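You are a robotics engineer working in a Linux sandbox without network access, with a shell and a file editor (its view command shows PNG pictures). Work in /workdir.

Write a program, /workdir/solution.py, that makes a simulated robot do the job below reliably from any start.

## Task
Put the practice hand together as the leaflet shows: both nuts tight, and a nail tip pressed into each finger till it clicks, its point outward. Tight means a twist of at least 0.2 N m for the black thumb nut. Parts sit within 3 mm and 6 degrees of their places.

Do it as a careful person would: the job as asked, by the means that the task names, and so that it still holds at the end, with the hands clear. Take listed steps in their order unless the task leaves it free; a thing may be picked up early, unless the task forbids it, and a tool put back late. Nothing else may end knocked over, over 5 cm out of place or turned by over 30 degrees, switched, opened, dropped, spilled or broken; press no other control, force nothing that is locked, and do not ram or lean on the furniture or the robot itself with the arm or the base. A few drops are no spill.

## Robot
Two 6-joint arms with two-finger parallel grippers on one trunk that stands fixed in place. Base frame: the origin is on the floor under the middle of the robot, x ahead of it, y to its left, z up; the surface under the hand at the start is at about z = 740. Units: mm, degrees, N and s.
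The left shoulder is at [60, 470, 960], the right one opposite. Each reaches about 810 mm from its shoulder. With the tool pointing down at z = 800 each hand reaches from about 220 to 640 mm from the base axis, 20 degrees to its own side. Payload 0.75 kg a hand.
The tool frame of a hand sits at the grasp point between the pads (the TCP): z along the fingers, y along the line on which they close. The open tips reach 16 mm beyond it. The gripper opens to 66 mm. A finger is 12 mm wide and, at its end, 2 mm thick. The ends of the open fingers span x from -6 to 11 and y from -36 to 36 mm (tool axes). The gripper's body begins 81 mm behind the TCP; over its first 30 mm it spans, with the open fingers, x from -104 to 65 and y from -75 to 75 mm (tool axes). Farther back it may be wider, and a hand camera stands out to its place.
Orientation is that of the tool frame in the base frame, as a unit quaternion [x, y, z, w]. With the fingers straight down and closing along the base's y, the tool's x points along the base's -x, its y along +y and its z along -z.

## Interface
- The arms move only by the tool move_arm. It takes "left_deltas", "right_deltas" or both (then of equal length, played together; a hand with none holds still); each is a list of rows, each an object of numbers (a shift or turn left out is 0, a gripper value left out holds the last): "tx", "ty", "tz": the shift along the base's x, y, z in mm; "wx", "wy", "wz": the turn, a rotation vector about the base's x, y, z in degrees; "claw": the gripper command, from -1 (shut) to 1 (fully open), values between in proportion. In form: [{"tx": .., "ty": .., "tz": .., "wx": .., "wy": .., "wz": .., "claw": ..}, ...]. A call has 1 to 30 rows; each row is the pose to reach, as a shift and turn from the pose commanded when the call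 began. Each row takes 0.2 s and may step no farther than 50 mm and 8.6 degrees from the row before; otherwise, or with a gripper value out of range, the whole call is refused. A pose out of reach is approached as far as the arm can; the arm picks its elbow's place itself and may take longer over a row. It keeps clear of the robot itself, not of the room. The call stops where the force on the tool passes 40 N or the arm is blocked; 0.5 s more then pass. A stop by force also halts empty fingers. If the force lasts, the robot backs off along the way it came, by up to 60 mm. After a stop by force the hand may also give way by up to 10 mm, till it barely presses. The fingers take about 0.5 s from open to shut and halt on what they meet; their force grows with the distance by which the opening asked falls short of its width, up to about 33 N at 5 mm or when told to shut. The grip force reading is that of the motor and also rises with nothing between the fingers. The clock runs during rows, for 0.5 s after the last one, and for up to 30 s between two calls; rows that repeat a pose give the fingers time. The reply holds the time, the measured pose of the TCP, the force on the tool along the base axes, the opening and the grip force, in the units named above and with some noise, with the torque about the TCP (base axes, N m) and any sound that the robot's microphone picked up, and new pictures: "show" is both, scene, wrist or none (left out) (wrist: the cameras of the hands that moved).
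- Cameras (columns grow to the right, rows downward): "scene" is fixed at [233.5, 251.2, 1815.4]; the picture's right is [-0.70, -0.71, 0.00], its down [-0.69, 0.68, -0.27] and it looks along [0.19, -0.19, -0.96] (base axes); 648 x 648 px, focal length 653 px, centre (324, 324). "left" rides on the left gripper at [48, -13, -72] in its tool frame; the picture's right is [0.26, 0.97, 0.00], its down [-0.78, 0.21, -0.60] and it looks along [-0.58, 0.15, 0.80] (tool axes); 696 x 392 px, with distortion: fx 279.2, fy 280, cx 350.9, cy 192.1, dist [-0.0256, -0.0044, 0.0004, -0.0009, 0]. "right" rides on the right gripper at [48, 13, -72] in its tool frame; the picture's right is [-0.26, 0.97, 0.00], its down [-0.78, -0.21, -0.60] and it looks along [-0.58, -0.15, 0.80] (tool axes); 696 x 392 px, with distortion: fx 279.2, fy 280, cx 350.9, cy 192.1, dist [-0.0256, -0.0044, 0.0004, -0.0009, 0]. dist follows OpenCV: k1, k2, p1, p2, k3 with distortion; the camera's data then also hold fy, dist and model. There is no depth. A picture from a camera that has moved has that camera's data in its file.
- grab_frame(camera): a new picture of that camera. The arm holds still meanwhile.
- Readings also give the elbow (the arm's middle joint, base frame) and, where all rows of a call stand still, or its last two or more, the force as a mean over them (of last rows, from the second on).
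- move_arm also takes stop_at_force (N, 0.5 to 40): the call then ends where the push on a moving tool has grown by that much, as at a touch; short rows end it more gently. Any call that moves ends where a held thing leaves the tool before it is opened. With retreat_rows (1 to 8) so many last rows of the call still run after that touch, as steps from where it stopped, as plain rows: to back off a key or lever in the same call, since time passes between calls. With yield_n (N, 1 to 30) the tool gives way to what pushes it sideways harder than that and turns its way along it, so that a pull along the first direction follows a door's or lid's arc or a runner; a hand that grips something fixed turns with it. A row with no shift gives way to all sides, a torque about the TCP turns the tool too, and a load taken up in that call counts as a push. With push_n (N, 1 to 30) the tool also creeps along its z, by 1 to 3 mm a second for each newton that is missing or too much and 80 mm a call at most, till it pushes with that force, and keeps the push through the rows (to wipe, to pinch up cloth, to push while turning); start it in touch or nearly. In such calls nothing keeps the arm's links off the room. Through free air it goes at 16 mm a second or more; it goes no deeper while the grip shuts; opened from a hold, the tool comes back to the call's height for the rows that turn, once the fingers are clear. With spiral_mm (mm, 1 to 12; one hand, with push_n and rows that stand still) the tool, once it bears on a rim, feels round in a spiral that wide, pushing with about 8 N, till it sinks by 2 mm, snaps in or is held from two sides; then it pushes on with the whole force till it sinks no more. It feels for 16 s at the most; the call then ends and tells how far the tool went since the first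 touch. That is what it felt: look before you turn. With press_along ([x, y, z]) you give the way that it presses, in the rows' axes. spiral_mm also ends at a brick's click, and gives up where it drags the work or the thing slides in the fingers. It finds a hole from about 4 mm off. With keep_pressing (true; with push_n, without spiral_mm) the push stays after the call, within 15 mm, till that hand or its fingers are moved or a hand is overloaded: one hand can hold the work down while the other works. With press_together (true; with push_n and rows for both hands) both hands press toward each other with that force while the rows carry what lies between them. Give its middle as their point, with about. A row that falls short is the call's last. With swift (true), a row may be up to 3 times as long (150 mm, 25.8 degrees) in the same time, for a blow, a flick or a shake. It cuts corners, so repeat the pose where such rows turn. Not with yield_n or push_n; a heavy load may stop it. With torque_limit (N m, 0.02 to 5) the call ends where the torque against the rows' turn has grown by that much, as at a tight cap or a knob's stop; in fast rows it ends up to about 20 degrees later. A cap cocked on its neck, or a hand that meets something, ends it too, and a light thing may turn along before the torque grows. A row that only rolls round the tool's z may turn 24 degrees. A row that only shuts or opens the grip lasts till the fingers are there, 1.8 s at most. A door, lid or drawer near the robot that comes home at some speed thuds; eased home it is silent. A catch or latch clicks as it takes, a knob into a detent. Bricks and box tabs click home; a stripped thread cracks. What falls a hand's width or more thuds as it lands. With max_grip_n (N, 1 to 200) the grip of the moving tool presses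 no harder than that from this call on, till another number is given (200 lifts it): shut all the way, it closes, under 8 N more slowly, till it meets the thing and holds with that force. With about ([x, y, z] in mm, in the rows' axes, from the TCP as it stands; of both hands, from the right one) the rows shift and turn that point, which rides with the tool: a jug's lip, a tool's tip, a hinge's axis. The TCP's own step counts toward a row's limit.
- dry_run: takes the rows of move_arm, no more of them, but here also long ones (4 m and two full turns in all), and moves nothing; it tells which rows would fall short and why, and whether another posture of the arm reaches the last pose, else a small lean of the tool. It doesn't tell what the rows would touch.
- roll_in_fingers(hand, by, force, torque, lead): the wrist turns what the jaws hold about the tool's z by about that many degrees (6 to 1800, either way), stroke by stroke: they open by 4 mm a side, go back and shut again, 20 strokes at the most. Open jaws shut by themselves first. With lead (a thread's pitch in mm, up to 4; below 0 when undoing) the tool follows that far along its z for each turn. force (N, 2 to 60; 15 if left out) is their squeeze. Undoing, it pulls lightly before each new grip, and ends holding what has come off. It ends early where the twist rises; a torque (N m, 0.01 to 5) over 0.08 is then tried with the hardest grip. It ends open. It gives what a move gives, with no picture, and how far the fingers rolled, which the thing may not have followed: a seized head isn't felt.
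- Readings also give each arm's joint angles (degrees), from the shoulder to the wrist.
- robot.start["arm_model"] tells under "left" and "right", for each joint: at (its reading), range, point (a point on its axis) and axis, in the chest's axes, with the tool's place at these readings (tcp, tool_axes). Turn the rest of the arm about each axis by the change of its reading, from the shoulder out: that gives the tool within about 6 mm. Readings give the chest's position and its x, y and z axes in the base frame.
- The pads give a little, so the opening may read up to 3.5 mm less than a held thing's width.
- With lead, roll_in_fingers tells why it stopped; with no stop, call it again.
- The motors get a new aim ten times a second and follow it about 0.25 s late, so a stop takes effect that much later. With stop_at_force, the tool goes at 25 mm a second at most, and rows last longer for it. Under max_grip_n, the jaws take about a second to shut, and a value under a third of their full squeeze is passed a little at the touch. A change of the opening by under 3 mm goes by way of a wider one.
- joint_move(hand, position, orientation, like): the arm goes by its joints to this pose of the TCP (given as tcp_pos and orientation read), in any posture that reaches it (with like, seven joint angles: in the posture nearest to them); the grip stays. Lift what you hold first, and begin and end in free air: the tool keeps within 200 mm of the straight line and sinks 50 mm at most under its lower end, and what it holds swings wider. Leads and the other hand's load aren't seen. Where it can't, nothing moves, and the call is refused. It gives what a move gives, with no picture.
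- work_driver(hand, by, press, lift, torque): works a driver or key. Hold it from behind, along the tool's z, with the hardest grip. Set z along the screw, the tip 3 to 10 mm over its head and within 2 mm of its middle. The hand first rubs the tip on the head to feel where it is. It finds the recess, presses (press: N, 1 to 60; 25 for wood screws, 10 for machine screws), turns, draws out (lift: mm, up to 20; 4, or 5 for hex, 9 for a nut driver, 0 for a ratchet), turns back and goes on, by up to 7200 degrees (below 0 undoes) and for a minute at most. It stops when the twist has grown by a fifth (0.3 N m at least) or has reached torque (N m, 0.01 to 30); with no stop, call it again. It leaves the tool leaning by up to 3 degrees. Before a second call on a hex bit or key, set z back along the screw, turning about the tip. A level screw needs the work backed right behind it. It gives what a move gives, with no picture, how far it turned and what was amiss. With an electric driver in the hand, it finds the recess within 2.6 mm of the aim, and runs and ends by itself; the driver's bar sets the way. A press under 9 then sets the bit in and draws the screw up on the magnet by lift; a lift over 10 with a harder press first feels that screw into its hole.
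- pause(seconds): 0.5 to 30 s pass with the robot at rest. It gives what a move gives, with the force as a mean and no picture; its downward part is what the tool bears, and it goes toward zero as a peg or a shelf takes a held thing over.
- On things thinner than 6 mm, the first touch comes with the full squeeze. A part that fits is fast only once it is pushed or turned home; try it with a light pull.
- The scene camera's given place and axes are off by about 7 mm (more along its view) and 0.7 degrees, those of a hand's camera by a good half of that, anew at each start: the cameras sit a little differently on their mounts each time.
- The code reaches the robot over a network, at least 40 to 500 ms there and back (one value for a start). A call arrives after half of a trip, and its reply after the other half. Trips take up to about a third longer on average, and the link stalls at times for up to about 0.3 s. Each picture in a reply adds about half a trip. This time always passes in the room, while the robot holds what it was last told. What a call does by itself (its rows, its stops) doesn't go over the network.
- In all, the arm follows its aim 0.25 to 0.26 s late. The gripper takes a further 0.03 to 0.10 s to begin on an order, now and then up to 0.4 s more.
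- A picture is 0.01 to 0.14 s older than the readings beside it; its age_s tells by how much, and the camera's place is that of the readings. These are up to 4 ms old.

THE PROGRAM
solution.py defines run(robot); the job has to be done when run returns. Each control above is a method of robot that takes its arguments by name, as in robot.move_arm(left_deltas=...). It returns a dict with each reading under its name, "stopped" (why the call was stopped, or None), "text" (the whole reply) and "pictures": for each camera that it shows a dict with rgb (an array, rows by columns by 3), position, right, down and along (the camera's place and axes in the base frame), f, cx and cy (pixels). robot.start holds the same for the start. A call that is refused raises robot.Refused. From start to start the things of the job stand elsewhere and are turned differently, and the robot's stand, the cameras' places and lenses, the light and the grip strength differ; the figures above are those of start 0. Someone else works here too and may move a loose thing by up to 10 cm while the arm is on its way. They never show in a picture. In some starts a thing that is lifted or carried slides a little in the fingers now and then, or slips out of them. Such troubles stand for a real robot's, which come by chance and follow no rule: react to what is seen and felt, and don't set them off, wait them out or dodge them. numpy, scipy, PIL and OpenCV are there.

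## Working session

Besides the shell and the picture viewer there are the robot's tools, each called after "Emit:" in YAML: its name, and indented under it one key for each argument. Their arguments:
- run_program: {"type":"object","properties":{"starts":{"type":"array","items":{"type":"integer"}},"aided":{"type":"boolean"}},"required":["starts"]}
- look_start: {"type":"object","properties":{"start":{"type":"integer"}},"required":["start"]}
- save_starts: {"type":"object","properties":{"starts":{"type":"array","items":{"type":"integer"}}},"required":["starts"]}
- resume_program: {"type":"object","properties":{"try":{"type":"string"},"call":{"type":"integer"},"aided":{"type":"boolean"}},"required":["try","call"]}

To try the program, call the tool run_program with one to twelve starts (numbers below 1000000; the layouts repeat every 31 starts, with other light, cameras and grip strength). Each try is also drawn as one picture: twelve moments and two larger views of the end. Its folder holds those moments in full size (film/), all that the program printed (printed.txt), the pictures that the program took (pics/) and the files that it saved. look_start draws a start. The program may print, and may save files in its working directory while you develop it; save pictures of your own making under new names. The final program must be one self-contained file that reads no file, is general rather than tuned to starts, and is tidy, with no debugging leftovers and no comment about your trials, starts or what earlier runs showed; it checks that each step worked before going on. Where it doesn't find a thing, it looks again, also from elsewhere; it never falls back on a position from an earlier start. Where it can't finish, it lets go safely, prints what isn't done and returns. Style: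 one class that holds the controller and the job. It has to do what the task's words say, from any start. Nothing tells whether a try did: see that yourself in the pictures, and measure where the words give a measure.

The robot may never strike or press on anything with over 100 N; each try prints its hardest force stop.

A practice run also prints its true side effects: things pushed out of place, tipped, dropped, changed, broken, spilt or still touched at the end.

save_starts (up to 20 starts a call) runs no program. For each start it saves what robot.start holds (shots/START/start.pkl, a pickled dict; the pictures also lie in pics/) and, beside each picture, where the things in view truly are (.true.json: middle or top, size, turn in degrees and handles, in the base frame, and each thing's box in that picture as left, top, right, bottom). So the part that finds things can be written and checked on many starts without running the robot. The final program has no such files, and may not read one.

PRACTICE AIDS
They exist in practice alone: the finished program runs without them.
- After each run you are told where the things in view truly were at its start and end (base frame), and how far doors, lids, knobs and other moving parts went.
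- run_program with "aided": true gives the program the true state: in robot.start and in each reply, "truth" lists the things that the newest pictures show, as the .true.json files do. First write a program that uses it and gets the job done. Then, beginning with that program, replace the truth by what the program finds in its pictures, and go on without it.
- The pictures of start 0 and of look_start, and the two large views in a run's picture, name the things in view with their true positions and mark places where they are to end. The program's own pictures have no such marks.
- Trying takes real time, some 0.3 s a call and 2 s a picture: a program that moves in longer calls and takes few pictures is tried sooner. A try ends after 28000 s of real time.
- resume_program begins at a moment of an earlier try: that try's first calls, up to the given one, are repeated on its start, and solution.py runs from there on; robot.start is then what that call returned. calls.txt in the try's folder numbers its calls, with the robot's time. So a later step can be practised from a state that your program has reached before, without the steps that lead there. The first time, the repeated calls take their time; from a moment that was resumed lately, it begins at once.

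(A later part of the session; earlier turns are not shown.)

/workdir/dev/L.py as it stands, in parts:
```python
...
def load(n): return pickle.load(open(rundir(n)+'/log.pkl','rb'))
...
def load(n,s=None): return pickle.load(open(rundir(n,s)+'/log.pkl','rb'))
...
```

```bash
cd /workdir && cat dev/p6_control.py dev/p7_skills.py dev/dbg.py dev/e7.py dev/e9.py dev/mk.sh
```

```text
# ---------------------------------------------------------------- the controller and the job

WIDE_OPEN = 66
JOINT_SCATTER = np.array([0.06, 0.1, 0.14, 0.1, 0.2, 0.2])
JOINT_SUBSETS = (np.arange(1, 64)[:, None] >> np.arange(6)) % 2


class HandBuilder:
    """Drives the robot through the leaflet's steps."""

    def __init__(self, robot):
        self.robot = robot
        self.arms = [self.new_arm(hand) for hand in HANDS]
        self.steps = leaflet_steps()
        self.things = []
        self.mat = self.rest = self.reply = None
        self.note(robot.start)

    # ------------------------------------------------------------ moving

    def new_arm(self, hand):
        start = self.robot.start
        picture = start['pictures'][hand]
        return Record(name=hand, shoulder=np.add(start['chest position'], start['arm_model'][hand]['point'][1]),
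                      ways=np.zeros(6, int), trims=np.zeros((3, 6)), errors=np.zeros(len(ERROR_SIGMAS)),
                      mount=inverse(self.read_pose(start, hand)) @ camera_pose(picture), maps=lens_maps(picture),
                      gains=white_balance(picture['rgb']), held=None, parked=False)

    @staticmethod
    def read_pose(reply, hand):
        return pose(reply[hand + '_tcp_pos'], Rotation.from_quat(reply[hand + '_orientation']).as_matrix())

    def note(self, reply):
        self.reply = reply
        for arm in self.arms:
            arm.read = self.read_pose(reply, arm.name)
            joints = np.delete(reply[arm.name + '_joint angles'], 2)
            joints[[0, 3, 5]] *= -SIDE[arm.name]
            arm.joints = best_joints(arm.shoulder, arm.read, joints)
            arm.tool = true_tool(arm.shoulder, arm.errors, arm.joints)
            arm.width = reply[arm.name + '_gripper_width']
            arm.force = np.array(reply[arm.name + '_force'])
            if arm.held:
                arm.held.pose = arm.tool @ arm.held.local

    def call(self, control, **arguments):
        self.note(getattr(self.robot, control)(**arguments))
        return self.reply

    def reset_aim(self, arm):
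        """Commands the present pose outright, so that the commanded pose is known again."""
        arm.aim = chain(arm.shoulder, arm.joints + joint_lag(arm.joints, 0))[0]
        self.call('joint_move', hand=arm.name, position=arm.aim[:3, 3].tolist(),
                  orientation=Rotation.from_matrix(arm.aim[:3, :3]).as_quat().tolist(),
                  like=self.reply[arm.name + '_joint angles'])

    def send(self, arm, joint_aims, opening=None, **options):
        """Plays a series of aims for the joints. Returns False if the move was stopped."""
        queue = []
        for joints in joint_aims:
            last = queue[-1] if queue else arm.aim
            step = twist_between(last, chain(arm.shoulder, np.clip(joints, *JOINT_RANGE.T))[0])
            count = int(max(norm(step[:3]) / 49, norm(step[3:]) / 8.5)) + 1
            queue += [twisted(last, step * (index + 1) / count) for index in range(count)]
        while queue:
            batch, queue = queue[:30], queue[30:]
            rows = [dict(zip(('tx', 'ty', 'tz', 'wx', 'wy', 'wz'), twist_between(arm.aim, aim).round(5).tolist()))
                    for aim in batch]
            if opening is not None:
                rows[0]['claw'] = float(np.clip(2 * opening / WIDE_OPEN - 1, -1, 1))
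            self.call('move_arm', **{arm.name + '_deltas': rows}, **options)
            arm.aim = batch[-1]
            if self.reply['stopped']:
                self.say('STOPPED', self.reply['stopped'])  #D
                arm.aim = arm.read
                return False
        return True

    def hold(self, arm, rows=1, **options):
        return self.send(arm, [joints_for(arm.shoulder, arm.aim)] * rows, **options)

    def relax(self, arm, **options):
        """Takes the load off whatever the tool presses on or pulls at."""
        arm.ways[:] = 0
        easy = arm.joints + joint_lag(arm.joints, 0) + arm.trims[1:].mean(axis=0)
        return self.send(arm, [easy], **options)

    def press(self, arm, force, rows=4, **options):
        """Builds up a force on what the tool touches, without meaning to move it."""
        torques = np.asarray(force) @ jacobian(arm.shoulder, arm.joints)[:3] / RAD / 1000
        arm.ways[:] = np.sign(torques) * (abs(torques) > 0.2)
        easy = arm.joints + joint_lag(arm.joints, arm.ways) + arm.trims[arm.ways, range(6)]
        return self.send(arm, [easy + torques * JOINT_GIVE * (row + 1) / rows for row in range(rows)], **options)

    def follow(self, arm, tools, **options):
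        """Takes the tool through true poses, leading each joint by its sag and friction."""
        aims, last = [], arm.joints
        for tool in tools:
            joints = read_joints(arm.shoulder, arm.errors, tool)
            moves = abs(joints - last) > 0.05
            arm.ways[moves] = np.sign(joints - last)[moves]
            last = np.where(moves, joints, last)
            aims.append(joints + joint_lag(joints, arm.ways) + arm.trims[arm.ways, range(6)])
        return self.send(arm, aims, **options)

    def glide(self, arm, goal, stride=12, **options):
        return self.follow(arm, steps_along(sweep(arm.shoulder, arm.tool, goal), stride), **options)

    def nudge(self, arm, goal, weights, learn=True):
        """One small correction. Every joint that moves lands a little at random, so as few move as will do."""
        slopes = weights @ jacobian(arm.shoulder, arm.joints)
        wanted = weights @ twist_between(arm.tool, goal)
        chosen = slopes * JOINT_SUBSETS[:, None]
        steps = np.linalg.solve(chosen.transpose(0, 2, 1) @ chosen + 0.01 * np.eye(6), (wanted @ chosen)[..., None])
        steps = steps[..., 0]
        scatter = np.minimum(0.02 + 0.4 * abs(steps), JOINT_SCATTER) + 0.5 * JOINT_SCATTER * (steps * arm.ways <= 0)
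        risk = ((wanted - steps @ slopes.T) ** 2 + (scatter * JOINT_SUBSETS) ** 2 @ slopes.T ** 2).sum(axis=1)
        step, moves = steps[risk.argmin()], np.nonzero(JOINT_SUBSETS[risk.argmin()])[0]
        arm.ways[moves] = np.sign(step[moves])
        target, aims = arm.joints + step, joints_for(arm.shoulder, arm.aim)
        aims[moves] = (target + joint_lag(target, arm.ways) + arm.trims[arm.ways, range(6)])[moves]
        went = self.send(arm, [aims])
        if learn:
            short = target - arm.joints
            change = np.where(short * step > 0.6 * step ** 2, 0.8 * short + 0.04 * arm.ways, 0.5 * short)
            arm.trims[arm.ways[moves], moves] += np.clip(change[moves], -0.25, 0.25)
            arm.trims = np.clip(arm.trims, -0.7, 0.7)
        return went

    @staticmethod
    def weights_for(offset, sideways, height, tilt, yaw):
        """Turns a tool's twist into multiples of the tolerances at a point `offset` from it."""
        return lever(offset) / np.array([[sideways, sideways, height, tilt, tilt, yaw]]).T

    def settle(self, arm, goal, weights, tries=8):
        """Nudges the tool till it is within its tolerances of a true pose."""
        trace = []  #D
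        for _ in range(tries):
            trace.append(norm(weights @ twist_between(arm.tool, goal)))  #D
            if norm(weights @ twist_between(arm.tool, goal)) < 1 or not self.nudge(arm, goal, weights):
                break
        self.say('   settle', np.array(trace), twist_between(arm.tool, goal))  #D
        return norm(weights @ twist_between(arm.tool, goal))

    def clearance(self, tool, opening, load=None, ignored=()):
        """How far the gripper and its load would be from the things, the table, the wall and the leaflet."""
        moving = gripper_bodies(tool, opening) + ([(load.form, tool @ load.local)] if load else [])
        points = np.vstack([carry(frame, form.points) for form, frame in moving])
        x, y, z = carry(inverse(self.mat), points).T
        leaflet = np.maximum(195 + 0.45 * z - x, abs(y - 65) - 300)
        least = min(25, (points[:, 2] - ground_under(self.mat, points)).min(), leaflet.min(), y.min() + TABLE_SIDE)
        for body in self.bodies(load, *ignored):
            for part in moving:
                least = min(least, gap(part, body, max(least, 0)))
        return least

    def travel(self, arm, goal, opening=None):
        """Goes to a pose by the lowest way that is clear, once the other arm is out of the way."""
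        for other in self.arms:
            if other is not arm and not other.parked:
                self.park(other)
        arm.parked = False
        return self.swing(arm, goal, opening)

    def swing(self, arm, goal, opening=None):
        for rise in (0, 12, 25, 40, 60, 85, 120):
            level = max(arm.tool[2, 3], goal[2, 3]) + rise
            first, last = (shifted(tool, UP * (level - tool[2, 3])) for tool in (arm.tool, goal))
            across = sweep(arm.shoulder, first, last)
            if self.mat is None or all(self.clearance(tool, max(arm.width, opening or 0), arm.held) > 10
                                       for tool in steps_along(across, 18, 12)):
                break
        way = steps_along(sweep(arm.shoulder, arm.tool, first), 20) + steps_along(across, 36, 8)
        return self.follow(arm, way + steps_along(sweep(arm.shoulder, last, goal), 20) + [goal], opening=opening)

    def park(self, arm):
        self.swing(arm, pose([300, 440 * SIDE[arm.name], 960], DOWN))
        arm.parked = True

    # ------------------------------------------------------------ seeing

    def bodies(self, *ignored):
        things = [(thing.form, thing.pose) for thing in self.things if not any(thing is other for other in ignored)]
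        return things + [(HOLDER, self.mat @ place) for place in HOLDER_PLACES]

    def look(self, arm):
        self.hold(arm, show='wrist')
        view = make_view(self.reply['pictures'][arm.name], arm.maps, arm.gains)
        view.joints, view.opening = arm.joints, arm.width
        place_view(view, arm)
        return view

    def viewpoint(self, arm, point, distance, heading):
        """A tool pose from which the clear part of the picture shows a point, as steeply as the arm can."""
        sight = unit(arm.mount[:3, :3] @ [0, -0.38, 1])
        sideways = unit(np.cross(point - arm.shoulder, UP))
        for slant in range(0, 60, 8):
            for change in (0, -45, 45, -90, 90, 180):
                axes = turn(sideways * slant) @ tool_axes(heading + change, -12)
                tool = pose(point - axes @ (sight * distance + arm.mount[:3, 3]), axes)
                if strain(arm, tool) < 1 and self.clearance(tool, WIDE_OPEN) > 24:
                    return tool
        return None

    def look_at(self, arm, point, distance, heading, opening=WIDE_OPEN):
        tool = self.viewpoint(arm, point, distance, heading)
        if tool is not None:
            self.travel(arm, tool, None if arm.held else opening)
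        return self.look(arm)

    def survey(self, arm):
        """Pictures of the arm's half of the table."""
        side = SIDE[arm.name]
        return [self.look_at(arm, carry(self.mat, [x, side * y, 0]), distance, side * heading, opening)
                for x, y, distance, heading, opening in SURVEY]

    def get_bearings(self):
        """Finds the mat, calibrates both arms on it and finds all the things."""
        for arm in self.arms:
            self.reset_aim(arm)
        for arm in sorted(self.arms, key=lambda one: -SIDE[one.name] * one.tool[1, 3]):
            self.park(arm)
        for picture in (self.robot.grab_frame(camera='scene'), self.robot.start):
            scene = picture['pictures']['scene']
            if self.mat is None:
                self.mat = find_mat(make_view(scene, lens_maps(scene), white_balance(scene['rgb'])))
        if self.mat is None:
            raise RuntimeError('the work mat is not to be seen')
        views = []
        for arm in self.arms:
            own = self.survey(arm)
            gains = white_balance(np.vstack([view.rgb[:130] for view in own]))
            arm.gains *= gains
            for view in own:
                view.rgb *= gains
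            for span in (30, 12, 5):
                calibrate(arm, own, None, span)
            for span in (70, 40, 20, 10, 6, 4, 2.5):
                agreement = calibrate(arm, own, self.mat, span, with_grid=span < 7)
            self.say('calibrated', arm.name, round(agreement, 2), arm.errors)  #D
            if agreement < 0.8:
                raise RuntimeError(f'the {arm.name} camera could not be lined up with the mat')
            views += own
        maps = colour_maps(views, self.mat, 16)
        for kind in FORMS:
            self.identify(views, maps, kind)
        self.rest = self.things[0]

    def lacking(self, kind):
        wanted = max(1, sum(step.kind == kind for step in self.steps))
        return wanted - sum(thing.kind == kind for thing in self.things)

    def identify(self, views, maps, kind):
        """Adds the things of a kind that are not yet known and show in the pictures."""
        form, found = FORMS[kind], []
        for place in likely_places(maps, self.mat, kind, self.lacking(kind) + 4):
            others = self.bodies() + [(MAT, self.mat)]
            ways = lying_poses(form, self.mat, place)
            if kind == 'nail':
                ways = [(self.mat @ holder, loose(1, 1, 0.5, 0.3, 0.3, 2)) for holder in HOLDER_PLACES
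                        if norm((self.mat @ holder - place)[:2, 3]) < 10] or ways
            chosen = best_views(views, form, ways[0][0], 3)
            if chosen and min(gap((form, ways[0][0]), body) for body in self.bodies()) > -4:
                found.append(max((fit(chosen, form, *way, others, (7, 3.5, 2.5)) for way in ways),
                                 key=lambda result: result.score))
        for result in sorted(found, key=lambda result: -result.score):
            free = min(gap((form, result.pose), body) for body in self.bodies()) > -4
            if self.lacking(kind) and result.score > 0.6 and free:
                self.things.append(Record(kind=kind, form=form, pose=result.pose, spread=result.spread, step=None))
                self.say('found', kind, round(result.score, 2), self.where(result.pose))  #D

    def track(self, view, thing, drift=(0.5, 0.5, 0.3, 0.1, 0.1, 0.3)):
        """Updates a thing's pose from a picture. Returns how well it matches, or None if it is out of view."""
        others = self.bodies(thing) + [(MAT, self.mat)]
        result = fit([view], thing.form, thing.pose, thing.spread + loose(*drift), others, (6, 3, 2))
        if result.count < 25:
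            return None
        if result.score < 0.75:
            wider = fit([view], thing.form, thing.pose, thing.spread + loose(5, 5, *drift[2:5], 8), others, (20, 10, 5, 2.5))
            if wider.score > result.score + 0.1:
                result = wider
        self.say('   track', thing.kind, round(result.score, 2), result.count, twist_between(thing.pose, result.pose), np.sqrt(np.diag(result.spread)))  #D
        if result.score > 0.5:
            if thing.kind in ROUND:
                result.pose = result.pose @ flat(0, 0, 0, yaw_of(inverse(result.pose) @ thing.pose))
            change = result.pose @ inverse(thing.pose)
            for rider in self.things:
                if rider is thing or thing is self.rest and rider.step:
                    rider.pose = change @ rider.pose
            thing.spread = result.spread
        return result.score

    def track_held(self, view, arm):
        """Updates how the held part sits in the jaws."""
        thing = arm.held
        restate = lever(thing.pose[:3, 3] - carry(arm.tool, TIP)) @ both(arm.tool)
        thing.spread = restate @ loose(0.7, 0.3, 0.5, 1.5, 2, 1.5) @ restate.T
        score = self.track(view, thing, (0.1,) * 6)
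        thing.local = inverse(arm.tool) @ thing.pose
        return score

    # ------------------------------------------------------------ choosing grips

    def seat_of(self, step):
        """Where a step's part belongs now."""
        if step.base is None:
            return self.rest.pose @ step.seat
        return (step.base.part.pose if step.base.part else self.seat_of(step.base)) @ step.seat

    def crowding(self, tool, width, ignored):
        """What it costs to have the jaws round a part here, for want of room."""
        room = self.clearance(tool, min(width + 6, WIDE_OPEN), None, ignored)
        return OUT_OF_REACH if room < 0 else max(3 - room, 0) / 3

    @staticmethod
    def grip_strains(arm, kind, frames, rise):
        """The strain of each grip (rows) on a part at each pose (columns), and `rise` above it."""
        tools = np.array(frames)[None] @ GRIPS[kind].tools[:, None]
        return np.maximum(strain(arm, tools), strain(arm, pose(UP * rise) @ tools))

    def direct_move(self, thing, step):
        """The best way for one arm to take a part from where it lies to its seat."""
        grips, best = GRIPS[thing.kind], Record(cost=OUT_OF_REACH)
        turns = [flat(0, 0, 0, yaw) for yaw in range(0, 360, SYMMETRY.get(thing.kind, 360))]
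        seats = self.seat_of(step) @ turns
        ignored = [thing] + ([step.base.part] if thing.kind == 'nail' else [])
        for arm in self.arms:
            costs = (grips.costs[:, None] + self.grip_strains(arm, thing.kind, [thing.pose], 30) +
                     self.grip_strains(arm, thing.kind, seats, step.entry + 10))
            costs += 0.2 * abs(joints_for(arm.shoulder, seats[None] @ grips.tools[:, None])[..., 5]) / 90
            costs += 0.1 * abs(joints_for(arm.shoulder, thing.pose @ grips.tools[:, None])[..., 5]) / 90
            if thing.kind == 'nut':
                costs[grips.costs > 0] = OUT_OF_REACH
            for index in np.argsort(costs, axis=None)[:60]:
                row, column = np.unravel_index(index, costs.shape)
                if costs[row, column] >= best.cost:
                    break
                grip, width = grips.tools[row], grips.widths[row]
                cost = costs[row, column] + sum(self.crowding(frame @ grip, width, ignored)
                                                for frame in (thing.pose, seats[column]))
                if cost < best.cost:
                    best = Record(cost=cost, arm=arm, thing=thing, grip=grip, width=width, turn=turns[column])
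        return best

    # ------------------------------------------------------------ handling parts

    def pick(self, move):
        arm, thing = move.arm, move.thing
        opening = min(move.width + 20, WIDE_OPEN)
        self.travel(arm, thing.pose @ move.grip @ pose([0, 0, -38]), WIDE_OPEN)
        if (self.track(self.look(arm), thing, (2, 2, 0.5, 0.3, 0.3, 2)) or 0) < 0.6:
            raise RuntimeError(f'the {thing.kind} is not where it was')
        goal = thing.pose @ move.grip
        self.hold(arm, opening=opening)
        self.glide(arm, goal, 8)
        self.track(self.look(arm), thing)
        goal = thing.pose @ move.grip
        self.settle(arm, goal, self.weights_for(goal[:3, :3] @ TIP, 0.7, 0.5, 1, 1.5), 4)
        self.hold(arm, opening=0, max_grip_n=60)
        self.say('   closed', arm.width, self.reply[arm.name + '_grip_force'], twist_between(arm.tool, goal))  #D
        if not -5 < arm.width - move.width < 4:
            raise RuntimeError(f'the jaws missed the {thing.kind}')
        arm.held, thing.local, thing.width = thing, inverse(arm.tool) @ thing.pose, arm.width
        thing.local[1, 3] -= carry(thing.local @ move.grip, TIP)[1]
        self.glide(arm, shifted(arm.tool, UP * 22), 6)
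        self.track_held(self.look(arm), arm)

    def insert(self, move, step):
        arm, thing = move.arm, move.thing
        base = step.base.part if step.base else self.rest

        def tool_at(height):
            return shifted(self.seat_of(step) @ move.turn, UP * height) @ inverse(thing.local)

        def offset():
            return carry(inverse(self.seat_of(step)) @ thing.pose, step.mouth) - step.mouth

        self.travel(arm, tool_at(step.entry + 14))
        weights = self.weights_for(carry(thing.pose, step.mouth) - arm.tool[:3, 3], 0.35, 1, 0.8, 20 / step.span)
        for height in (3, 2):
            view = self.look(arm)
            self.track_held(view, arm)
            self.track(view, base)
            if height == 3:
                self.glide(arm, tool_at(step.entry + height), 4)
            self.settle(arm, tool_at(step.entry + height), weights)
        self.say('  above', offset(), arm.force)  #D
        for height in (step.entry - 4, -1):
            self.glide(arm, tool_at(height), 1.5 if height > 0 else 4)
            self.say('  down', height, offset(), arm.force)  #D
            self.track_held(self.look(arm), arm)
            self.say('  seen', height, offset(), twist_between(self.seat_of(step) @ move.turn, thing.pose)[3:])  #D
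        if offset()[2] > 2 and thing.kind not in ('nut', 'nail'):
            raise RuntimeError(f'the {step.name} did not go on')

    def release(self, arm, width):
        thing = arm.held
        self.relax(arm)
        arm.held = None
        self.hold(arm, opening=min(width + 6, WIDE_OPEN))
        self.glide(arm, arm.tool @ pose([0, 0, -30]), 6)
        return thing

    def assemble(self, count=99):
        self.get_bearings()
        for step in self.steps[:count]:
            move = min((self.direct_move(thing, step) for thing in self.things
                        if thing.kind == step.kind and not thing.step), key=lambda move: move.cost)
            self.say('STEP', step.name, round(move.cost, 2))  #D
            self.say('  ', move.arm.name, carry(move.grip, TIP), 180 - tilt_of(move.grip))  #D
            self.pick(move)
            self.insert(move, step)
            self.release(move.arm, move.width)
            step.part, move.thing.step = move.thing, step
            self.hold(move.arm, opening=WIDE_OPEN)
            view = self.look(move.arm)
            self.track(view, self.rest)
            move.thing.pose = self.seat_of(step) @ move.turn
            self.track(view, move.thing, (1, 1, 1, 1, 1, 2))
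            self.say('  final', twist_between(self.seat_of(step) @ move.turn, move.thing.pose))  #D


import pickle, time
np.set_printoptions(precision=2,suppress=True,linewidth=250)
class Debug(HandBuilder):
    def __init__(self,robot):
        self.log=[]; self.lines=[]; self.npic=0; self.t0=time.time()
        super().__init__(robot)
    def say(self,*a):
        self.lines.append(f"[{len(self.log)} {self.reply['time_s']:.0f}] "+' '.join(' '.join(str(x).split()).replace('[ ','[').replace(' ]',']') for x in a))
    def where(self,T): return np.r_[T[:3,3],yaw_of(T),tilt_of(T)].round(1)
    def call(self,control,**kw):
        if self.log: self.log[-1]['after']=self.state() if self.log[-1]['pics'] else None
        r=super().call(control,**kw)
        self.log.append(dict(control=control,kw={k:v for k,v in kw.items() if 'deltas' not in k},reply={k:v for k,v in r.items() if k!='pictures'},pics=list(r.get('pictures',{})),before=self.state() if r.get('pictures') else None,aims=[getattr(a,'aim',None) for a in self.arms]))
        snd=[l for l in r['text'].split('\n') if 'sound' in l.lower() or 'hear' in l.lower()]
        if snd: self.say('SOUND',*snd)
        return r
    def state(self):
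        return dict(mat=self.mat,errors=[a.errors.copy() for a in self.arms],gains=[a.gains.copy() for a in self.arms],trims=[a.trims.copy() for a in self.arms],mounts=[a.mount for a in self.arms],
            things=[(t.kind,t.pose.copy(),t.spread.copy(),t.step and t.step.name,[a.name for a in self.arms if a.held is t]) for t in self.things])
    def dump(self):
        self.log[-1]['after']=self.state()
        st={k:v for k,v in self.robot.start.items() if k!='pictures'}; st['pictures']={h:dict(p,rgb=p['rgb'].shape) for h,p in self.robot.start.get('pictures',{}).items()}
        pickle.dump(dict(start=st,log=self.log),open('log.pkl','wb')); open('trace.txt','w').write('\n'.join(self.lines)+'\n')
        print('wall',round(time.time()-self.t0),'cpu',round(time.process_time()))
def guarded(robot,f):
    b=Debug(robot)
    try: f(b)
    except Exception:
        import traceback; print(traceback.format_exc()[-900:])
    b.dump()
def go(self):
    self.get_bearings()
    for step in self.steps:
        if step.base and not step.base.part: continue
        move = min((self.direct_move(thing, step) for thing in self.things if thing.kind == step.kind and not thing.step), key=lambda move: move.cost, default=Record(cost=99))
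        self.say('STEP', step.name, round(move.cost, 2))
        if move.cost>=50: continue
        arm=move.arm
        self.say('  ', move.arm.name, carry(move.grip, TIP), round(180 - tilt_of(move.grip)))
        self.pick(move)
        self.insert(move, step)
        if step.kind=='nut':
            for k in range(10):
                r=self.call('roll_in_fingers',hand=arm.name,by=360,force=15,torque=0.3,lead=2)
                self.say('ROLL',r['stopped'],[l for l in r['text'].split('\n') if not l.startswith(('left_','right_','chest','time'))],carry(inverse(self.seat_of(step)),carry(arm.tool,[0,0,16])),arm.width)
                arm.held=None
                self.reset_aim(arm)
                v=self.look(arm)
                best=max((fit([v],move.thing.form,shifted(self.seat_of(step),UP*z),loose(.3,.3,3,.5,.5,1),self.bodies(move.thing),(5,3)) for z in (0,4,8,12)),key=lambda f:f.score)
                self.say('  nut at',round(best.score,2),twist_between(self.seat_of(step),best.pose))
                if r['stopped']: break
        if step.kind=='nail':
            for f in (8,16,24):
                self.press(arm,-f*UP)
                self.say('  press',f,carry(inverse(self.seat_of(step))@move.thing.pose,[0,0,0]),arm.force,arm.width)
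        self.release(move.arm, move.width)
        step.part, move.thing.step = move.thing, step
        self.hold(move.arm, opening=WIDE_OPEN)
        view = self.look(move.arm)
        self.track(view, self.rest)
        move.thing.pose = self.seat_of(step) @ move.turn
        self.track(view, move.thing, (1, 1, 1, 1, 1, 2))
        self.say('  final', twist_between(self.seat_of(step) @ move.turn, move.thing.pose))
def run(robot): guarded(robot,go)
def go(b):
    L,R=b.arms; out=[]
    for a in b.arms: b.reset_aim(a)
    def mv(a,T,st=35,**kw): return b.follow(a,steps_along(sweep(a.shoulder,a.tool,T),st)+[T],**kw)
    mv(L,pose([330,500,900],tool_axes(30,-10)))
    a=R; sh=a.shoulder; rng=np.random.default_rng(int(a.read[0,3]*10))
    def shift(d,rows=1):
        b.call('move_arm',right_deltas=[dict(zip(('tx','ty','tz'),map(float,d*(k+1)/rows))) for k in range(rows)]); a.aim=shifted(a.aim,d)
    def S(goal,dz,g,rows):
        r=rz(bearing(a.tool[:3,3]-sh)); rad=norm((a.tool[:3,3]-sh)[:2])*RAD; err=(goal[:3,3]-a.tool[:3,3])@r
        dt=0.8*err[1]+(0.24*np.sign(err[1])-a.e1)*rad if abs(err[1])>0.25 else -a.e1*rad*0.4*(a.e1*err[1]<0)
        q=a.joints[0]; shift(r@[g*err[0],dt,-dz],rows); dq=a.joints[0]-q
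        a.e1=0.24*np.sign(dq) if abs(dq)>0.06 else np.clip(a.e1+dt/rad-dq,-.24,.24)
    for T0 in (pose([420,-20,850],tool_axes(50,0)),pose([560,-130,800],tool_axes(60,25)),pose([420,-250,800],tool_axes(0,0))):
        for name,par in (('S1',(1,.5,1)),('S2',(2,.5,1)),('S3',(2,.5,4)),('S4',(.6,.4,2))):
            for rep in range(2):
                n=10; h=n*par[0]
                mv(a,shifted(T0,np.r_[rng.uniform(-30,10,2),h+20])); mv(a,shifted(T0,[0,0,h]),5)
                a.e1=np.clip(joints_for(sh,a.aim)[0]-a.joints[0],-.24,.24)
                r=rz(a.joints[0]); errs=[(a.tool[:3,3]-T0[:3,3]-[0,0,h])@r]
                for k in range(n):
                    S(T0,*par); errs.append((a.tool[:3,3]-T0[:3,3]-[0,0,h-(k+1)*par[0]])@r)
                out.append((name,np.array(errs)))
    pickle.dump(out,open('out.pkl','wb'))
def run(robot): guarded(robot,go)
#!/bin/bash
cd /workdir; cat dev/p[0-9]*.py dev/dbg.py "$@" > solution.py; python3 -m py_compile solution.py; date
```

```bash
cd /workdir && cat dev/V.py dev/R.py dev/L.py dev/c5.py dev/t9.py dev/t1.py; ls runs; ls runs/* | head -40
```

```text
import sys,os; sys.path.insert(0,'/workdir/dev')
os.environ['OPENBLAS_NUM_THREADS']='1'
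from L import *
_src=''.join(open(_f).read() for _f in sorted(glob.glob('/workdir/dev/p[0-9]*.py'))); open('/tmp/all.py','w').write(_src); exec(compile(_src,'/tmp/all.py','exec'))
def img(view): return np.ascontiguousarray(np.clip(view.rgb,0,255).astype(np.uint8)[:,:,::-1])
def draw(view,items,scale=1,box=None,gamma=1):
    im=img(view)
    if gamma!=1: im=(255*(im/255)**gamma).astype(np.uint8)
    o=np.zeros(2)
    if box is not None:
        x0,y0,w,h=map(int,box); o=np.array([x0,y0]); im=cv2.warpAffine(im,np.float32([[1,0,-x0],[0,1,-y0]]),(w,h))
    im=cv2.resize(im,None,fx=scale,fy=scale,interpolation=cv2.INTER_CUBIC)
    for it in items:
        if isinstance(it,tuple):
            m=outline(view,it[0],it[1],[],900)
            if m is None: continue
            px=m.pixels; hit=np.ones(len(px),bool)
        else:
            if it.marks is None: continue
            px=project(view,carry(it.pose,it.marks.points))[0]; hit=it.marks.hit
        for p,h in zip((px-o+0.5)*scale-0.5,hit):
            if abs(p).max()<1e4: cv2.circle(im,tuple(np.round(p).astype(int)),1 if scale>1.5 else 0,(0,255,0) if h else (0,0,255),-1)
    return im
def overhead(view,frame,x0,x1,y0,y1,z,res):
    X,Y=np.meshgrid(np.arange(x0,x1,res),np.arange(y1,y0,-res))
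    px,d=project(view,carry(frame,np.stack([X,Y,X*0+z],-1))); px[d<20]=-99
    px=px.astype(np.float32)
    return cv2.remap(view.rgb,px,None,cv2.INTER_CUBIC),cv2.remap(view.clear,px,None,cv2.INTER_LINEAR),d
from V import *
import json
class Run:
    def __init__(s,n,st=None):
        s.dir=rundir(n,st); d=pickle.load(open(s.dir+'/log.pkl','rb')); s.log=d['log']; s.start=d['start']
        s.files={}
        for h in HANDS:
            fs=sorted([f for f in glob.glob(f'{s.dir}/pics/*_{h}.png') if not f.endswith(f'/000_{h}.png')],key=lambda f:int(f.split('/')[-1].split('_')[0]))
            idx=[i for i,l in enumerate(s.log) if h in l['pics']]
            for i,f in zip(idx,fs[len(fs)-len(idx):] if len(fs)>len(idx) else fs): s.files[i]=(h,f)
        s.maps={}
        s.idx=sorted(s.files)
        s.cal=next((l['after'] for l in s.log if l.get('after') and all(abs(e).sum()>0 for e in l['after']['errors'])),None)
    def arm(s,h,st):
        k=HANDS.index(h)
        return Record(name=h,shoulder=np.add(s.start['chest position'],s.start['arm_model'][h]['point'][1]),errors=st['errors'][k].copy(),mount=st['mounts'][k],gains=st['gains'][k])
    def view(s,i):
        h,f=s.files[i]; l=s.log[i]; st=l['after'] if all(abs(e).sum()>0 for e in l['after']['errors']) else s.cal
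        a=s.arm(h,st); p=json.load(open(f[:-4]+'.json')); p['rgb']=cv2.imread(f)[:,:,::-1]
        if h not in s.maps: s.maps[h]=lens_maps(p)
        v=make_view(p,s.maps[h],a.gains); v.joints=joints_for(a.shoulder,HandBuilder.read_pose(l['reply'],h)); v.opening=l['reply'][h+'_gripper_width']; place_view(v,a); v.arm=a; v.i=i
        return v
    def at(s,n):
        "view for trace tag [n ..]"
        return s.view(max(i for i in s.idx if i<n))
    def things(s,i,when='after'): return [(FORMS[t[0]],t[1]) for t in s.log[i][when]['things']]
    def show(s,ns,scale=1,box=None,cols=2,when='after',plain=False,gamma=1):
        ims=[]
        for n in ns:
            v=s.at(n); th=[] if plain else s.things(v.i,when)
            ims.append(draw2(v,th,scale,box,gamma))
        mont(ims,'/workdir/v/a.png',cols,1,list(ns))
    def builder(s,cls=None,n=None):
        b=object.__new__(cls or Quiet); st=s.cal if n is None else s.log[s.at(n).i]['after']
        b.mat=st['mat']; b.things=[]; b.steps=leaflet_steps(); b.rest=None; b.arms=[s.arm(h,st) for h in HANDS]
        for a in b.arms: a.held=None
        return b
def draw2(view,bodies,scale=1,box=None,gamma=1):
    im=draw(view,[],scale,box,gamma); o=np.zeros(2) if box is None else np.array(box[:2])
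    for k,b in enumerate(bodies):
        m=outline(view,b[0],b[1],bodies[:k]+bodies[k+1:],400)
        if m is None: continue
        for p in ((m.pixels-o+0.5)*scale-0.5)[::2 if scale<2 else 1]:
            x,y=np.round(p).astype(int)
            if 0<=x<im.shape[1] and 0<=y<im.shape[0]: im[y:y+1+(scale>2),x:x+1+(scale>2)]=(0,255,0)
    return im
class Quiet(HandBuilder):
    def say(self,*a): print(' '.join(' '.join(str(x).split()) for x in a))
    def where(self,T): return np.r_[T[:3,3],yaw_of(T),tilt_of(T)].round(1)
import pickle,glob,cv2,numpy as np,sys
sys.path.insert(0,'/workdir/dev')
from mont import mont
np.set_printoptions(precision=2,suppress=True,linewidth=170)
def rundir(n): return sorted(glob.glob(f'/workdir/runs/{int(n):03d}_*'))[0]
def load(n): return pickle.load(open(rundir(n)+'/log.pkl','rb'))
def bgr(p): return np.ascontiguousarray(p['rgb'][:,:,::-1])
def camRt(p): 
    R=np.array([p['right'],p['down'],p['along']]).T; U,_,V=np.linalg.svd(R); return U@V,np.array(p['position'],float)
def proj(p,X,R=None,t=None):
    if R is None: R,t=camRt(p)
    c=(np.asarray(X,float)-t)@R; x=c[...,0]/c[...,2]; y=c[...,1]/c[...,2]
    k=p.get('dist',np.zeros(5)); r2=np.minimum(x*x+y*y,4); g=1+k[0]*r2+k[1]*r2*r2+k[4]*r2**3
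    u=x*g+2*k[2]*x*y+k[3]*(r2+2*x*x); v=y*g+k[2]*(r2+2*y*y)+2*k[3]*x*y
    o=np.stack([u*p['f']+p['cx'],v*p.get('fy',p['f'])+p['cy']],-1); o[c[...,2]<1]=-1e4
    return o
def ortho(p,x0,x1,y0,y1,z,res,R=None,t=None):
    xs=np.arange(x1,x0,-res); ys=np.arange(y1,y0,-res)
    X=np.stack(list(np.meshgrid(xs,ys,indexing='ij'))+[np.full((len(xs),len(ys)),z)],-1)
    uv=proj(p,X,R,t).astype(np.float32)
    return cv2.remap(bgr(p),uv[...,0],uv[...,1],cv2.INTER_CUBIC)
def rundir(n,s=None): return sorted(glob.glob(f'/workdir/runs/{int(n):03d}_*'+('' if s is None else f'start{s}')))[0]
def load(n,s=None): return pickle.load(open(rundir(n,s)+'/log.pkl','rb'))
def qr(l,h): return np.array(l[h+'_joint angles'])[[0,1,3,4,5,6]]
from V import *
import json
def truth(s):
    th={}
    for c in ['scene','left','right']:
        for t in json.load(open(f'/workdir/shots/{s}/pics/000_{c}.true.json'))['things']: th[(t['name'],tuple(t['centre']))]=t
    return list(th.values())
def matpose(s):
    n=max([t for t in truth(s) if 'nail' in t['name']],key=lambda t:t['centre'][1])
    return flat(*n['centre'][:2],740,n['yaw']+90)@flat(50,150,0)
if __name__=='__main__':
  ims=[]
  for s in range(31):
    p=pickle.load(open(f'/workdir/shots/{s}/start.pkl','rb'))['pictures']['scene']
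    v=make_view(p,lens_maps(p),white_balance(p['rgb']))
    im=np.clip(overhead(v,matpose(s)@flat(0,0,0,-90),-700,750,-260,330,0,3.2)[0],0,255).astype(np.uint8)[:,:,::-1].copy()
    im[int((330-230)/3.2),::3]=(0,0,255); im[int((330+208)/3.2),::3]=(0,0,255); im[::3,int((700+650)/3.2)]=(0,0,255)
    ims.append(im)
    far=[]
    for t in truth(s):
        c=np.array(t['centre'][:2]); d=[norm(c-[60,y]) for y in(470,-470)]; k=np.argmin(d)
        if min(d)>615 and 'rest' not in t['name']: far.append(f"{t['name'].split()[0]}:{min(d):.0f}/{abs((t['yaw']-bearing(c-[60,[470,-470][k]]))%180-90):.0f}")
    if far: print(s,*far,end=' | ')
  mont(ims,'/workdir/v/a.png',4,1,list(range(31)))
from V import *
def series(n,s=None,h='right'):
    L=load(n,s); log=L['log']; st=L['start']; k=HANDS.index(h); sh=np.add(st['chest position'],st['arm_model'][h]['point'][1])
    Q=[];A=[];T=[]
    for i in range(2,len(log)-1):
        l=log[i]['reply']; q=qr(l,h); q[[0,3,5]]*=-SIDE[h]
        Q.append(best_joints(sh,HandBuilder.read_pose(l,h),q)); A.append(joints_for(sh,log[i+1]['aims'][k])); T.append(l['time_s'])
    return sh,np.array(Q),np.array(A),np.array(T)
def plot(rows,W=1500,H=190):
    ims=[]
    for curves,(lo,hi),title in rows:
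        im=np.full((H,W,3),255,np.uint8)
        for y in np.arange(np.ceil(lo*2)/2,hi,0.5): yy=int((hi-y)/(hi-lo)*H); cv2.line(im,(0,yy),(W,yy),(150,150,150) if y==0 else (225,225,225))
        for c,col in zip(curves,((200,0,0),(0,0,220),(0,150,0))):
            P=np.c_[np.linspace(5,W-5,len(c)),np.clip((hi-c)/(hi-lo)*H,-5,H+5)]
            for a,b in zip(P,P[1:]):
                if np.isfinite(a).all(): cv2.circle(im,tuple(a.astype(int)),2,col,-1)
                if np.isfinite(a+b).all(): cv2.line(im,tuple(a.astype(int)),tuple(b.astype(int)),col,1,cv2.LINE_AA)
        cv2.putText(im,title,(5,14),0,0.5,(0,0,0)); im[-1]=0; ims.append(im)
    cv2.imwrite('/workdir/v/a.png',np.vstack(ims))
if __name__=='__main__':
    sh,Q,A,T=series(14); E=A-Q-np.array([joint_lag(q,0) for q in Q]); dq=np.r_[np.zeros((1,6)),np.diff(Q,axis=0)]
    dq[1::12]=np.nan; dq[2::12]=np.nan; E[1::12]=np.nan
    sel=np.r_[1:73,193:265]
    plot([([E[sel,j],dq[sel,j]],(-1.5,1.5),f'j{j+1} e(blue) dq(red)') for j in (0,1,2,4,5)])
import sys,time; sys.path.insert(0,'/workdir/dev')
from R import *
r=Run(10,23); b=r.builder(); vs=[r.view(i) for i in r.idx]
t=time.time(); maps=colour_maps(vs,b.mat,16); print(time.time()-t)
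b.say=lambda *a:0
for k in FORMS: b.identify(vs,maps,k)
print(time.time()-t); b.rest=b.things[0]
for step in b.steps:
    t=time.time()
    m=min((b.direct_move(th,step) for th in b.things if th.kind==step.kind and not th.step),key=lambda m:m.cost)
    if m.cost>=50: print(step.name,'none'); continue
    print(step.name,round(m.cost,2),m.arm.name,carry(m.grip,TIP),round(180-tilt_of(m.grip)),joints_for(m.arm.shoulder,m.thing.pose@m.grip).round(),joints_for(m.arm.shoulder,b.seat_of(step)@m.turn@m.grip).round(),round(time.time()-t,2))
    m.thing.pose=b.seat_of(step); m.thing.step=step; step.part=m.thing
003_start0
004_start0
005_start0
006_start0
006_start31
006_start62
006_start93
007_start0
007_start31
007_start62
008_start0
009_start0
010_start15
010_start23
010_start5
010_start8
011_start116
011_start23
011_start54
011_start85
012_start0
013_start31
014_start62
runs/003_start0:
calls.txt
film
film.png
log.pkl
pics
printed.txt
solution.py

runs/004_start0:
calls.txt
film
film.png
log.pkl
pics
printed.txt
solution.py

runs/005_start0:
calls.txt
film
film.png
log.pkl
pics
printed.txt
solution.py

runs/006_start0:
calls.txt
film
film.png
printed.txt
solution.py

runs/006_start31:
calls.txt
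film
film.png
printed.txt
solution.py
```

View /workdir/start0/pics/000_scene.png

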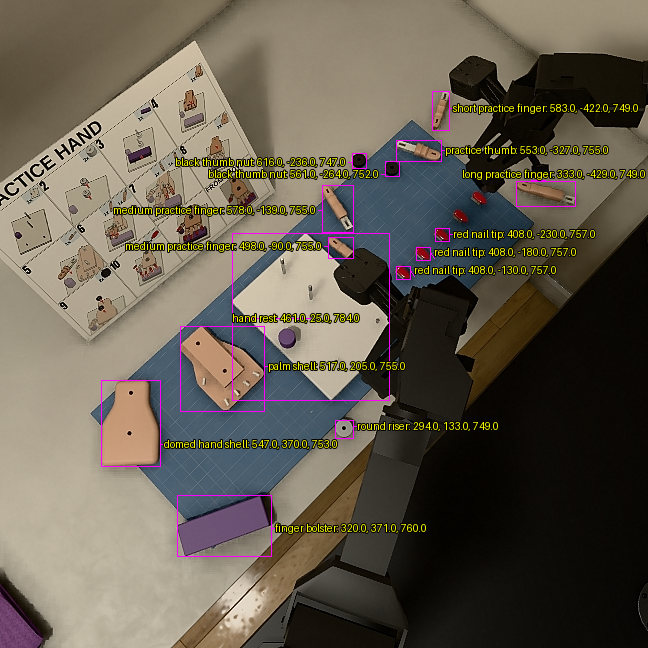

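```bash
cd /workdir && cat runs/011_start85/trace.txt | cut -c1-230 | head -120
```

```text
[24 53] calibrated left 0.96 [0.36 -0.29 -0.39 -2.59 1.93 -0.64 0.02 -0.01 -0.09 -0.14 -14.33 -5.87 0.02 -0.48 0.44 0.8 0.09 -0.6 -1.21 -0.26 -0.01 -0.23]
[45 106] calibrated right 0.98 [0.21 -0.06 -0.37 -0.69 0.47 -1.06 0.03 0.01 -0.14 0.02 -12.78 -8.36 -0.43 -0.05 -0.09 0.48 0.05 3.39 -3.84 0.45 -0.17 0.02]
[45 106] found rest 0.95 [407.4 15.2 746.2 -86.9 0.1]
[45 106] found palm 0.79 [499.3 199.3 746.2 -179.6 0.2]
[45 106] found dome 0.97 [584. 355.4 745.8 177.3 0.5]
[45 106] found bolster 0.85 [342. 206.1 746.1 164.5 0.3]
[45 106] found thumb 0.97 [559.7 -447.7 739.5 -88.6 0.]
[45 106] found long finger 0.96 [485.9 -373.2 745.8 -118.5 0.]
[45 106] found medium finger 0.97 [508.1 -239.4 745.7 -179.5 0.]
[45 106] found medium finger 0.9 [574.7 -63. 746.2 78.4 0.1]
[45 106] found short finger 0.89 [283. -188.7 743.4 78.6 4.7]
[45 106] found riser 0.91 [608.4 253.4 739.5 0.1 0.]
[45 106] found riser 0.73 [401.7 314.5 746. 0.5 0.1]
[45 106] found nut 0.83 [585.5 -159. 745.7 1.3 0.]
[45 106] found nut 0.8 [284.6 31.2 740.8 2.4 12.1]
[45 106] found nail 0.99 [397.6 -336.2 757.9 -179.6 0.]
[45 106] found nail 0.99 [397.3 -286.2 757.9 -179.8 0.]
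[45 106] found nail 0.98 [396.3 -136.5 758.2 179.7 0.]
[45 106] found nail 0.97 [396.8 -186.3 758.1 179.8 0.]
[45 106] found nail 0.96 [397.2 -236. 757.9 -179.6 0.]
[45 106] STEP rear riser 0.01
[45 106]  left [0. 0. 8.] 0
[48 139] track riser 0.76 168 [0.63 -0.35 0.42 -0.01 -0.09 -0.12] [0.23 0.15 0.39 0.4 0.4 2.63]
[51 143] track riser 0.75 220 [-0.4 0.08 -0.38 -0.05 0.09 -0.05] [0.22 0.12 0.26 0.36 0.37 1.92]
[55 148] settle [4.46 4.58 1.18 1.46] [0.03 0.09 -0.32 0.14 0.34 0.2]
[56 149] closed 25.0 30.9 [0.66 -0.58 -0.43 -0.04 0.13 -0.3]
[58 151] track riser 0.78 152 [-0.38 0.01 -0.14 -0.12 0.22 -0.16] [0.24 0.26 0.31 0.81 0.46 1.33]
[60 156] track riser 0.95 153 [0.08 -0.12 -0.29 -0.21 0.19 -0.22] [0.18 0.13 0.28 0.5 0.47 1.35]
[60 156] track rest 0.98 121 [0.29 -0.23 0.06 0.01 0.03 -0.07] [0.08 0.1 0.16 0.11 0.11 0.08]
[69 166] settle [8.62 1.97 2.17 4.57 2.65 1.79 2.01 2.01] [1.08 -1.04 1.08 -0.09 -0.45 0.2]
[70 166] track riser 0.94 154 [0.07 -0.01 -0.16 0.04 -0.03 -0.16] [0.17 0.13 0.29 0.48 0.44 1.35]
[70 166] track rest 0.98 114 [0.25 0.24 0.24 0.01 0.01 0.07] [0.08 0.1 0.16 0.14 0.1 0.09]
[78 175] settle [4.32 4.45 2.79 2.03 1.77 1.81 2.22 3.14] [-1.24 0.27 -0.68 0.23 -0.81 -0.61]
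[78 175] above [0.47 0.97 66.19] [-5.3 5. -0.4]
[79 176] down 59.5 [-1.17 1.21 63.09] [2.1 -2.2 11.2]
[80 177] track riser 0.93 153 [-0.02 -0.03 0. 0.01 0.03 -0.19] [0.2 0.13 0.28 0.48 0.47 1.35]
[80 177] seen 59.5 [-0.92 1.38 63.05] [-0.01 -0.35 0.4]
[81 182] down -1 [5.91 5.84 6.17] [6.1 -5.8 4.6]
[82 183] track riser 0.34 90 [-2.91 -1.5 -0.11 0.63 0.87 0.92] [0.57 0.4 0.46 1.13 1.28 4.92]
[82 183] seen -1 [5.81 5.74 5.17] [-1.12 -1.48 -0.]
```

```bash
cd /workdir; sed -n '1,10p;76,84p' runs/011_start85/calls.txt | cut -c1-200; python3 - <<'E'
import pickle
d=pickle.load(open('runs/011_start85/log.pkl','rb'))
print(len(d['log'])); print(d['log'][78]['reply']['text']); print([k for k in d['log'][78]['reply']])
E
cut -c1-200 runs/011_start54/trace.txt | grep -v "found\|track" | head -70
```

```text
1 1.0 s joint_move
2 2.0 s joint_move
3 5.4 s move_arm
4 10.2 s move_arm
5 10.5 s grab_frame
6 12.6 s move_arm
7 13.6 s move_arm
8 16.9 s move_arm
9 18.0 s move_arm
10 20.8 s move_arm
76 171.7 s move_arm
77 172.6 s move_arm
78 173.6 s move_arm
79 174.6 s move_arm
80 176.4 s move_arm
81 177.4 s move_arm
82 181.9 s move_arm
83 182.9 s move_arm
82
time_s: 176.4
left_tcp_pos: [432.1, 110.6, 843.6]
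left_orientation: [0.375, 0.926, 0.024, 0.027]
left_force: [2.1, -2.2, 11.2]
left_moment: [0.03, 0.21, -0.05]
left_gripper_width: 25.0
left_grip_force: 30.1
left_joint angles: [45.5, 38.6, 0.0, 73.7, -4.2, 65.9, 3.0]
left_elbow: [224.0, 303.0, 1157.1]
right_tcp_pos: [310.7, -432.5, 957.4]
right_orientation: [0.021, 1.0, 0.007, -0.001]
right_force: [2.0, -0.2, -0.1]
right_moment: [0.03, 0.02, 0.04]
right_gripper_width: 19.9
right_grip_force: 0.1
right_joint angles: [7.8, -16.3, 0.0, 127.3, 0.9, 69.0, 9.9]
right_elbow: [33.0, -474.0, 1264.9]
left joints allow a turn about the tool's z of: [170.0, -170.0]
chest position: [-0.2, -0.2, 960.1]
chest axes: [[1.0, 0.0, 0.0002], [0.0, 1.0, 0.0], [-0.0002, 0.0, 1.0]]
['stopped', 'text', 'time_s', 'left_tcp_pos', 'left_orientation', 'left_force', 'left_moment', 'left_gripper_width', 'left_grip_force', 'left_joint angles', 'left_elbow', 'right_tcp_pos', 'right_orientation', 'right_force', 'right_moment', 'right_gripper_width', 'right_grip_force', 'right_joint angles', 'right_elbow', "left joints allow a turn about the tool's z of", 'chest position', 'chest axes']
[24 49] calibrated left 0.99 [0.28 -0.16 -0.44 -2.72 1.96 -0.34 0.01 -0.01 -0.17 0.02 0.01 -1.81 -0.52 -0.37 0.36 0.64 1.34 0.97 -1.25 0.04 0.01 -0.04]
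[45 99] calibrated right 0.99 [0.09 0.15 -0.63 -0.61 0.71 -1. 0.02 -0. -0.1 -0.12 -4.35 -4.05 -2.28 -0.02 -0.19 0.2 2.91 2.59 0.89 0.32 0.35 0.09]
[45 99] STEP rear riser 0.46
[45 99]  left [0. 0. 8.] 18
[55 142] settle [3.31 2.95 3.65 2.32] [-0.6 -1.01 -0.38 -0.23 -0.13 -0.03]
[56 143] closed 25.2 33.1 [-1.37 -0.9 -1.67 -0.32 -0.14 -0.15]
[63 153] settle [2.83 2.84 0.28] [-0.07 0. 0.13 -0.07 0.02 0.02]
[64 154] settle [0.98] [0.16 0.18 -0.09 0.27 0.09 -0.02]
[64 154] above [0.12 0.05 65.6] [-0.3 0.5 1.4]
[65 156] down 59.5 [0.3 0.12 59.08] [0.6 -0.6 1.3]
[66 156] seen 59.5 [0.18 -0. 58.89] [0.09 0.03 0.07]
[67 160] down -1 [-0.37 0.38 0.39] [1.3 -0.8 2.3]
[68 161] seen -1 [-0.42 0.37 0.18] [0.32 -0.3 -0.12]
[73 167] final [0.24 0.45 -0.02 -0.12 0.06 -0.]
[73 167] STEP front riser 99
[73 167] STEP bolster 3.38
[73 167]  left [-22. 0. 14.] 20
[82 178] settle [1.46 3.86 3.69 1.84] [-0.09 -1.3 -1.5 -0.08 0.14 -0.03]
[83 179] closed 49.0 33.1 [0.64 -2.7 -2.19 -0.43 0.06 0.01]
[96 198] settle [5.73 2.83 4.16 7.71 2.75 3.24 2.31 3.15] [0.18 1.6 -1.1 -0.22 -0.68 -0.03]
[105 205] settle [6.47 2.02 2.04 4.64 4.32 2.34 2.71 3.48] [0.72 -0.5 0.63 -0.55 -1.07 0.24]
[105 205] above [-1.22 0.75 12.32] [-6.4 9.8 0.2]
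[106 207] down 7.5 [-0.71 -0.21 6.28] [6.6 -11.1 -3.4]
[107 208] seen 7.5 [-0.37 -0.23 6.65] [-0.33 -0.79 0.17]
[108 209] down -1 [-1.41 -0.23 -0.78] [-6.5 9.4 3.3]
[109 210] seen -1 [-1.13 -0.24 -0.47] [-0.4 -0.45 -0.03]
[114 216] final [-0.32 -0.21 -1.59 -0.72 -0.39 -0.05]
[114 216] STEP palm shell 99
[114 216] STEP domed shell 99
[114 216] STEP rear nut 0.07
[114 216]  left [-2.7 0.72 6.] 0
[123 230] settle [1.75 3.12 2.57 2.76] [-1.67 0.23 -0.59 0.29 -0.62 0.29]
[124 231] closed 23.4 32.8 [-1.5 0.64 -0.69 0.52 -0.66 0.18]
[137 246] settle [7.12 9.51 4.87 4.04 1.63 5.07 1.44 3.22] [0.57 -0.78 0.23 0.86 0.35 0.45]
[146 253] settle [3.13 3.26 4.58 6.01 4.4 3.2 5.86 2.78] [0.67 -0.96 -0.43 1.44 1.37 0.51]
[146 253] above [-0.43 -0.08 15.9] [4.1 -4.4 -1.4]
[147 255] down 9.5 [-1.32 0.33 11.56] [-5.9 4.6 3.6]
[148 256] seen 9.5 [-1.38 0.7 11.4] [0.1 -0.85 -0.1]
[149 258] down -1 [-0.14 2.04 10.88] [-8.3 7.1 14.9]
[150 258] seen -1 [1.74 3.09 4.23] [-0.45 -0.89 0.2]
[151 347] ROLL None ['fingers rolled: 207.0', 'strokes: 5'] [1.18 2.8 12.22] 66.0
[153 349] nut at 0.72 [0.13 -0.5 4.17 0.23 0.28 -0.05]
[154 421] ROLL None ['fingers rolled: 3.0', 'strokes: 3'] [2.03 2.54 -14.16] 66.0
[156 422] nut at 0.72 [0.37 -0.02 4.99 0.08 0.35 0.11]
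[157 490] ROLL the grip shut on nothing ['fingers rolled: 1.0', 'strokes: 1', 'stopped: the grip shut on nothing'] [2.2 3.52 -31.01] 14.5
[159 492] nut at 0.79 [0.13 0.08 5.02 0.02 0.4 0.05]
[164 498] final [-4.5 2.21 0.83 -0.21 -0.38 -0.]
[164 498] STEP front nut 50
```

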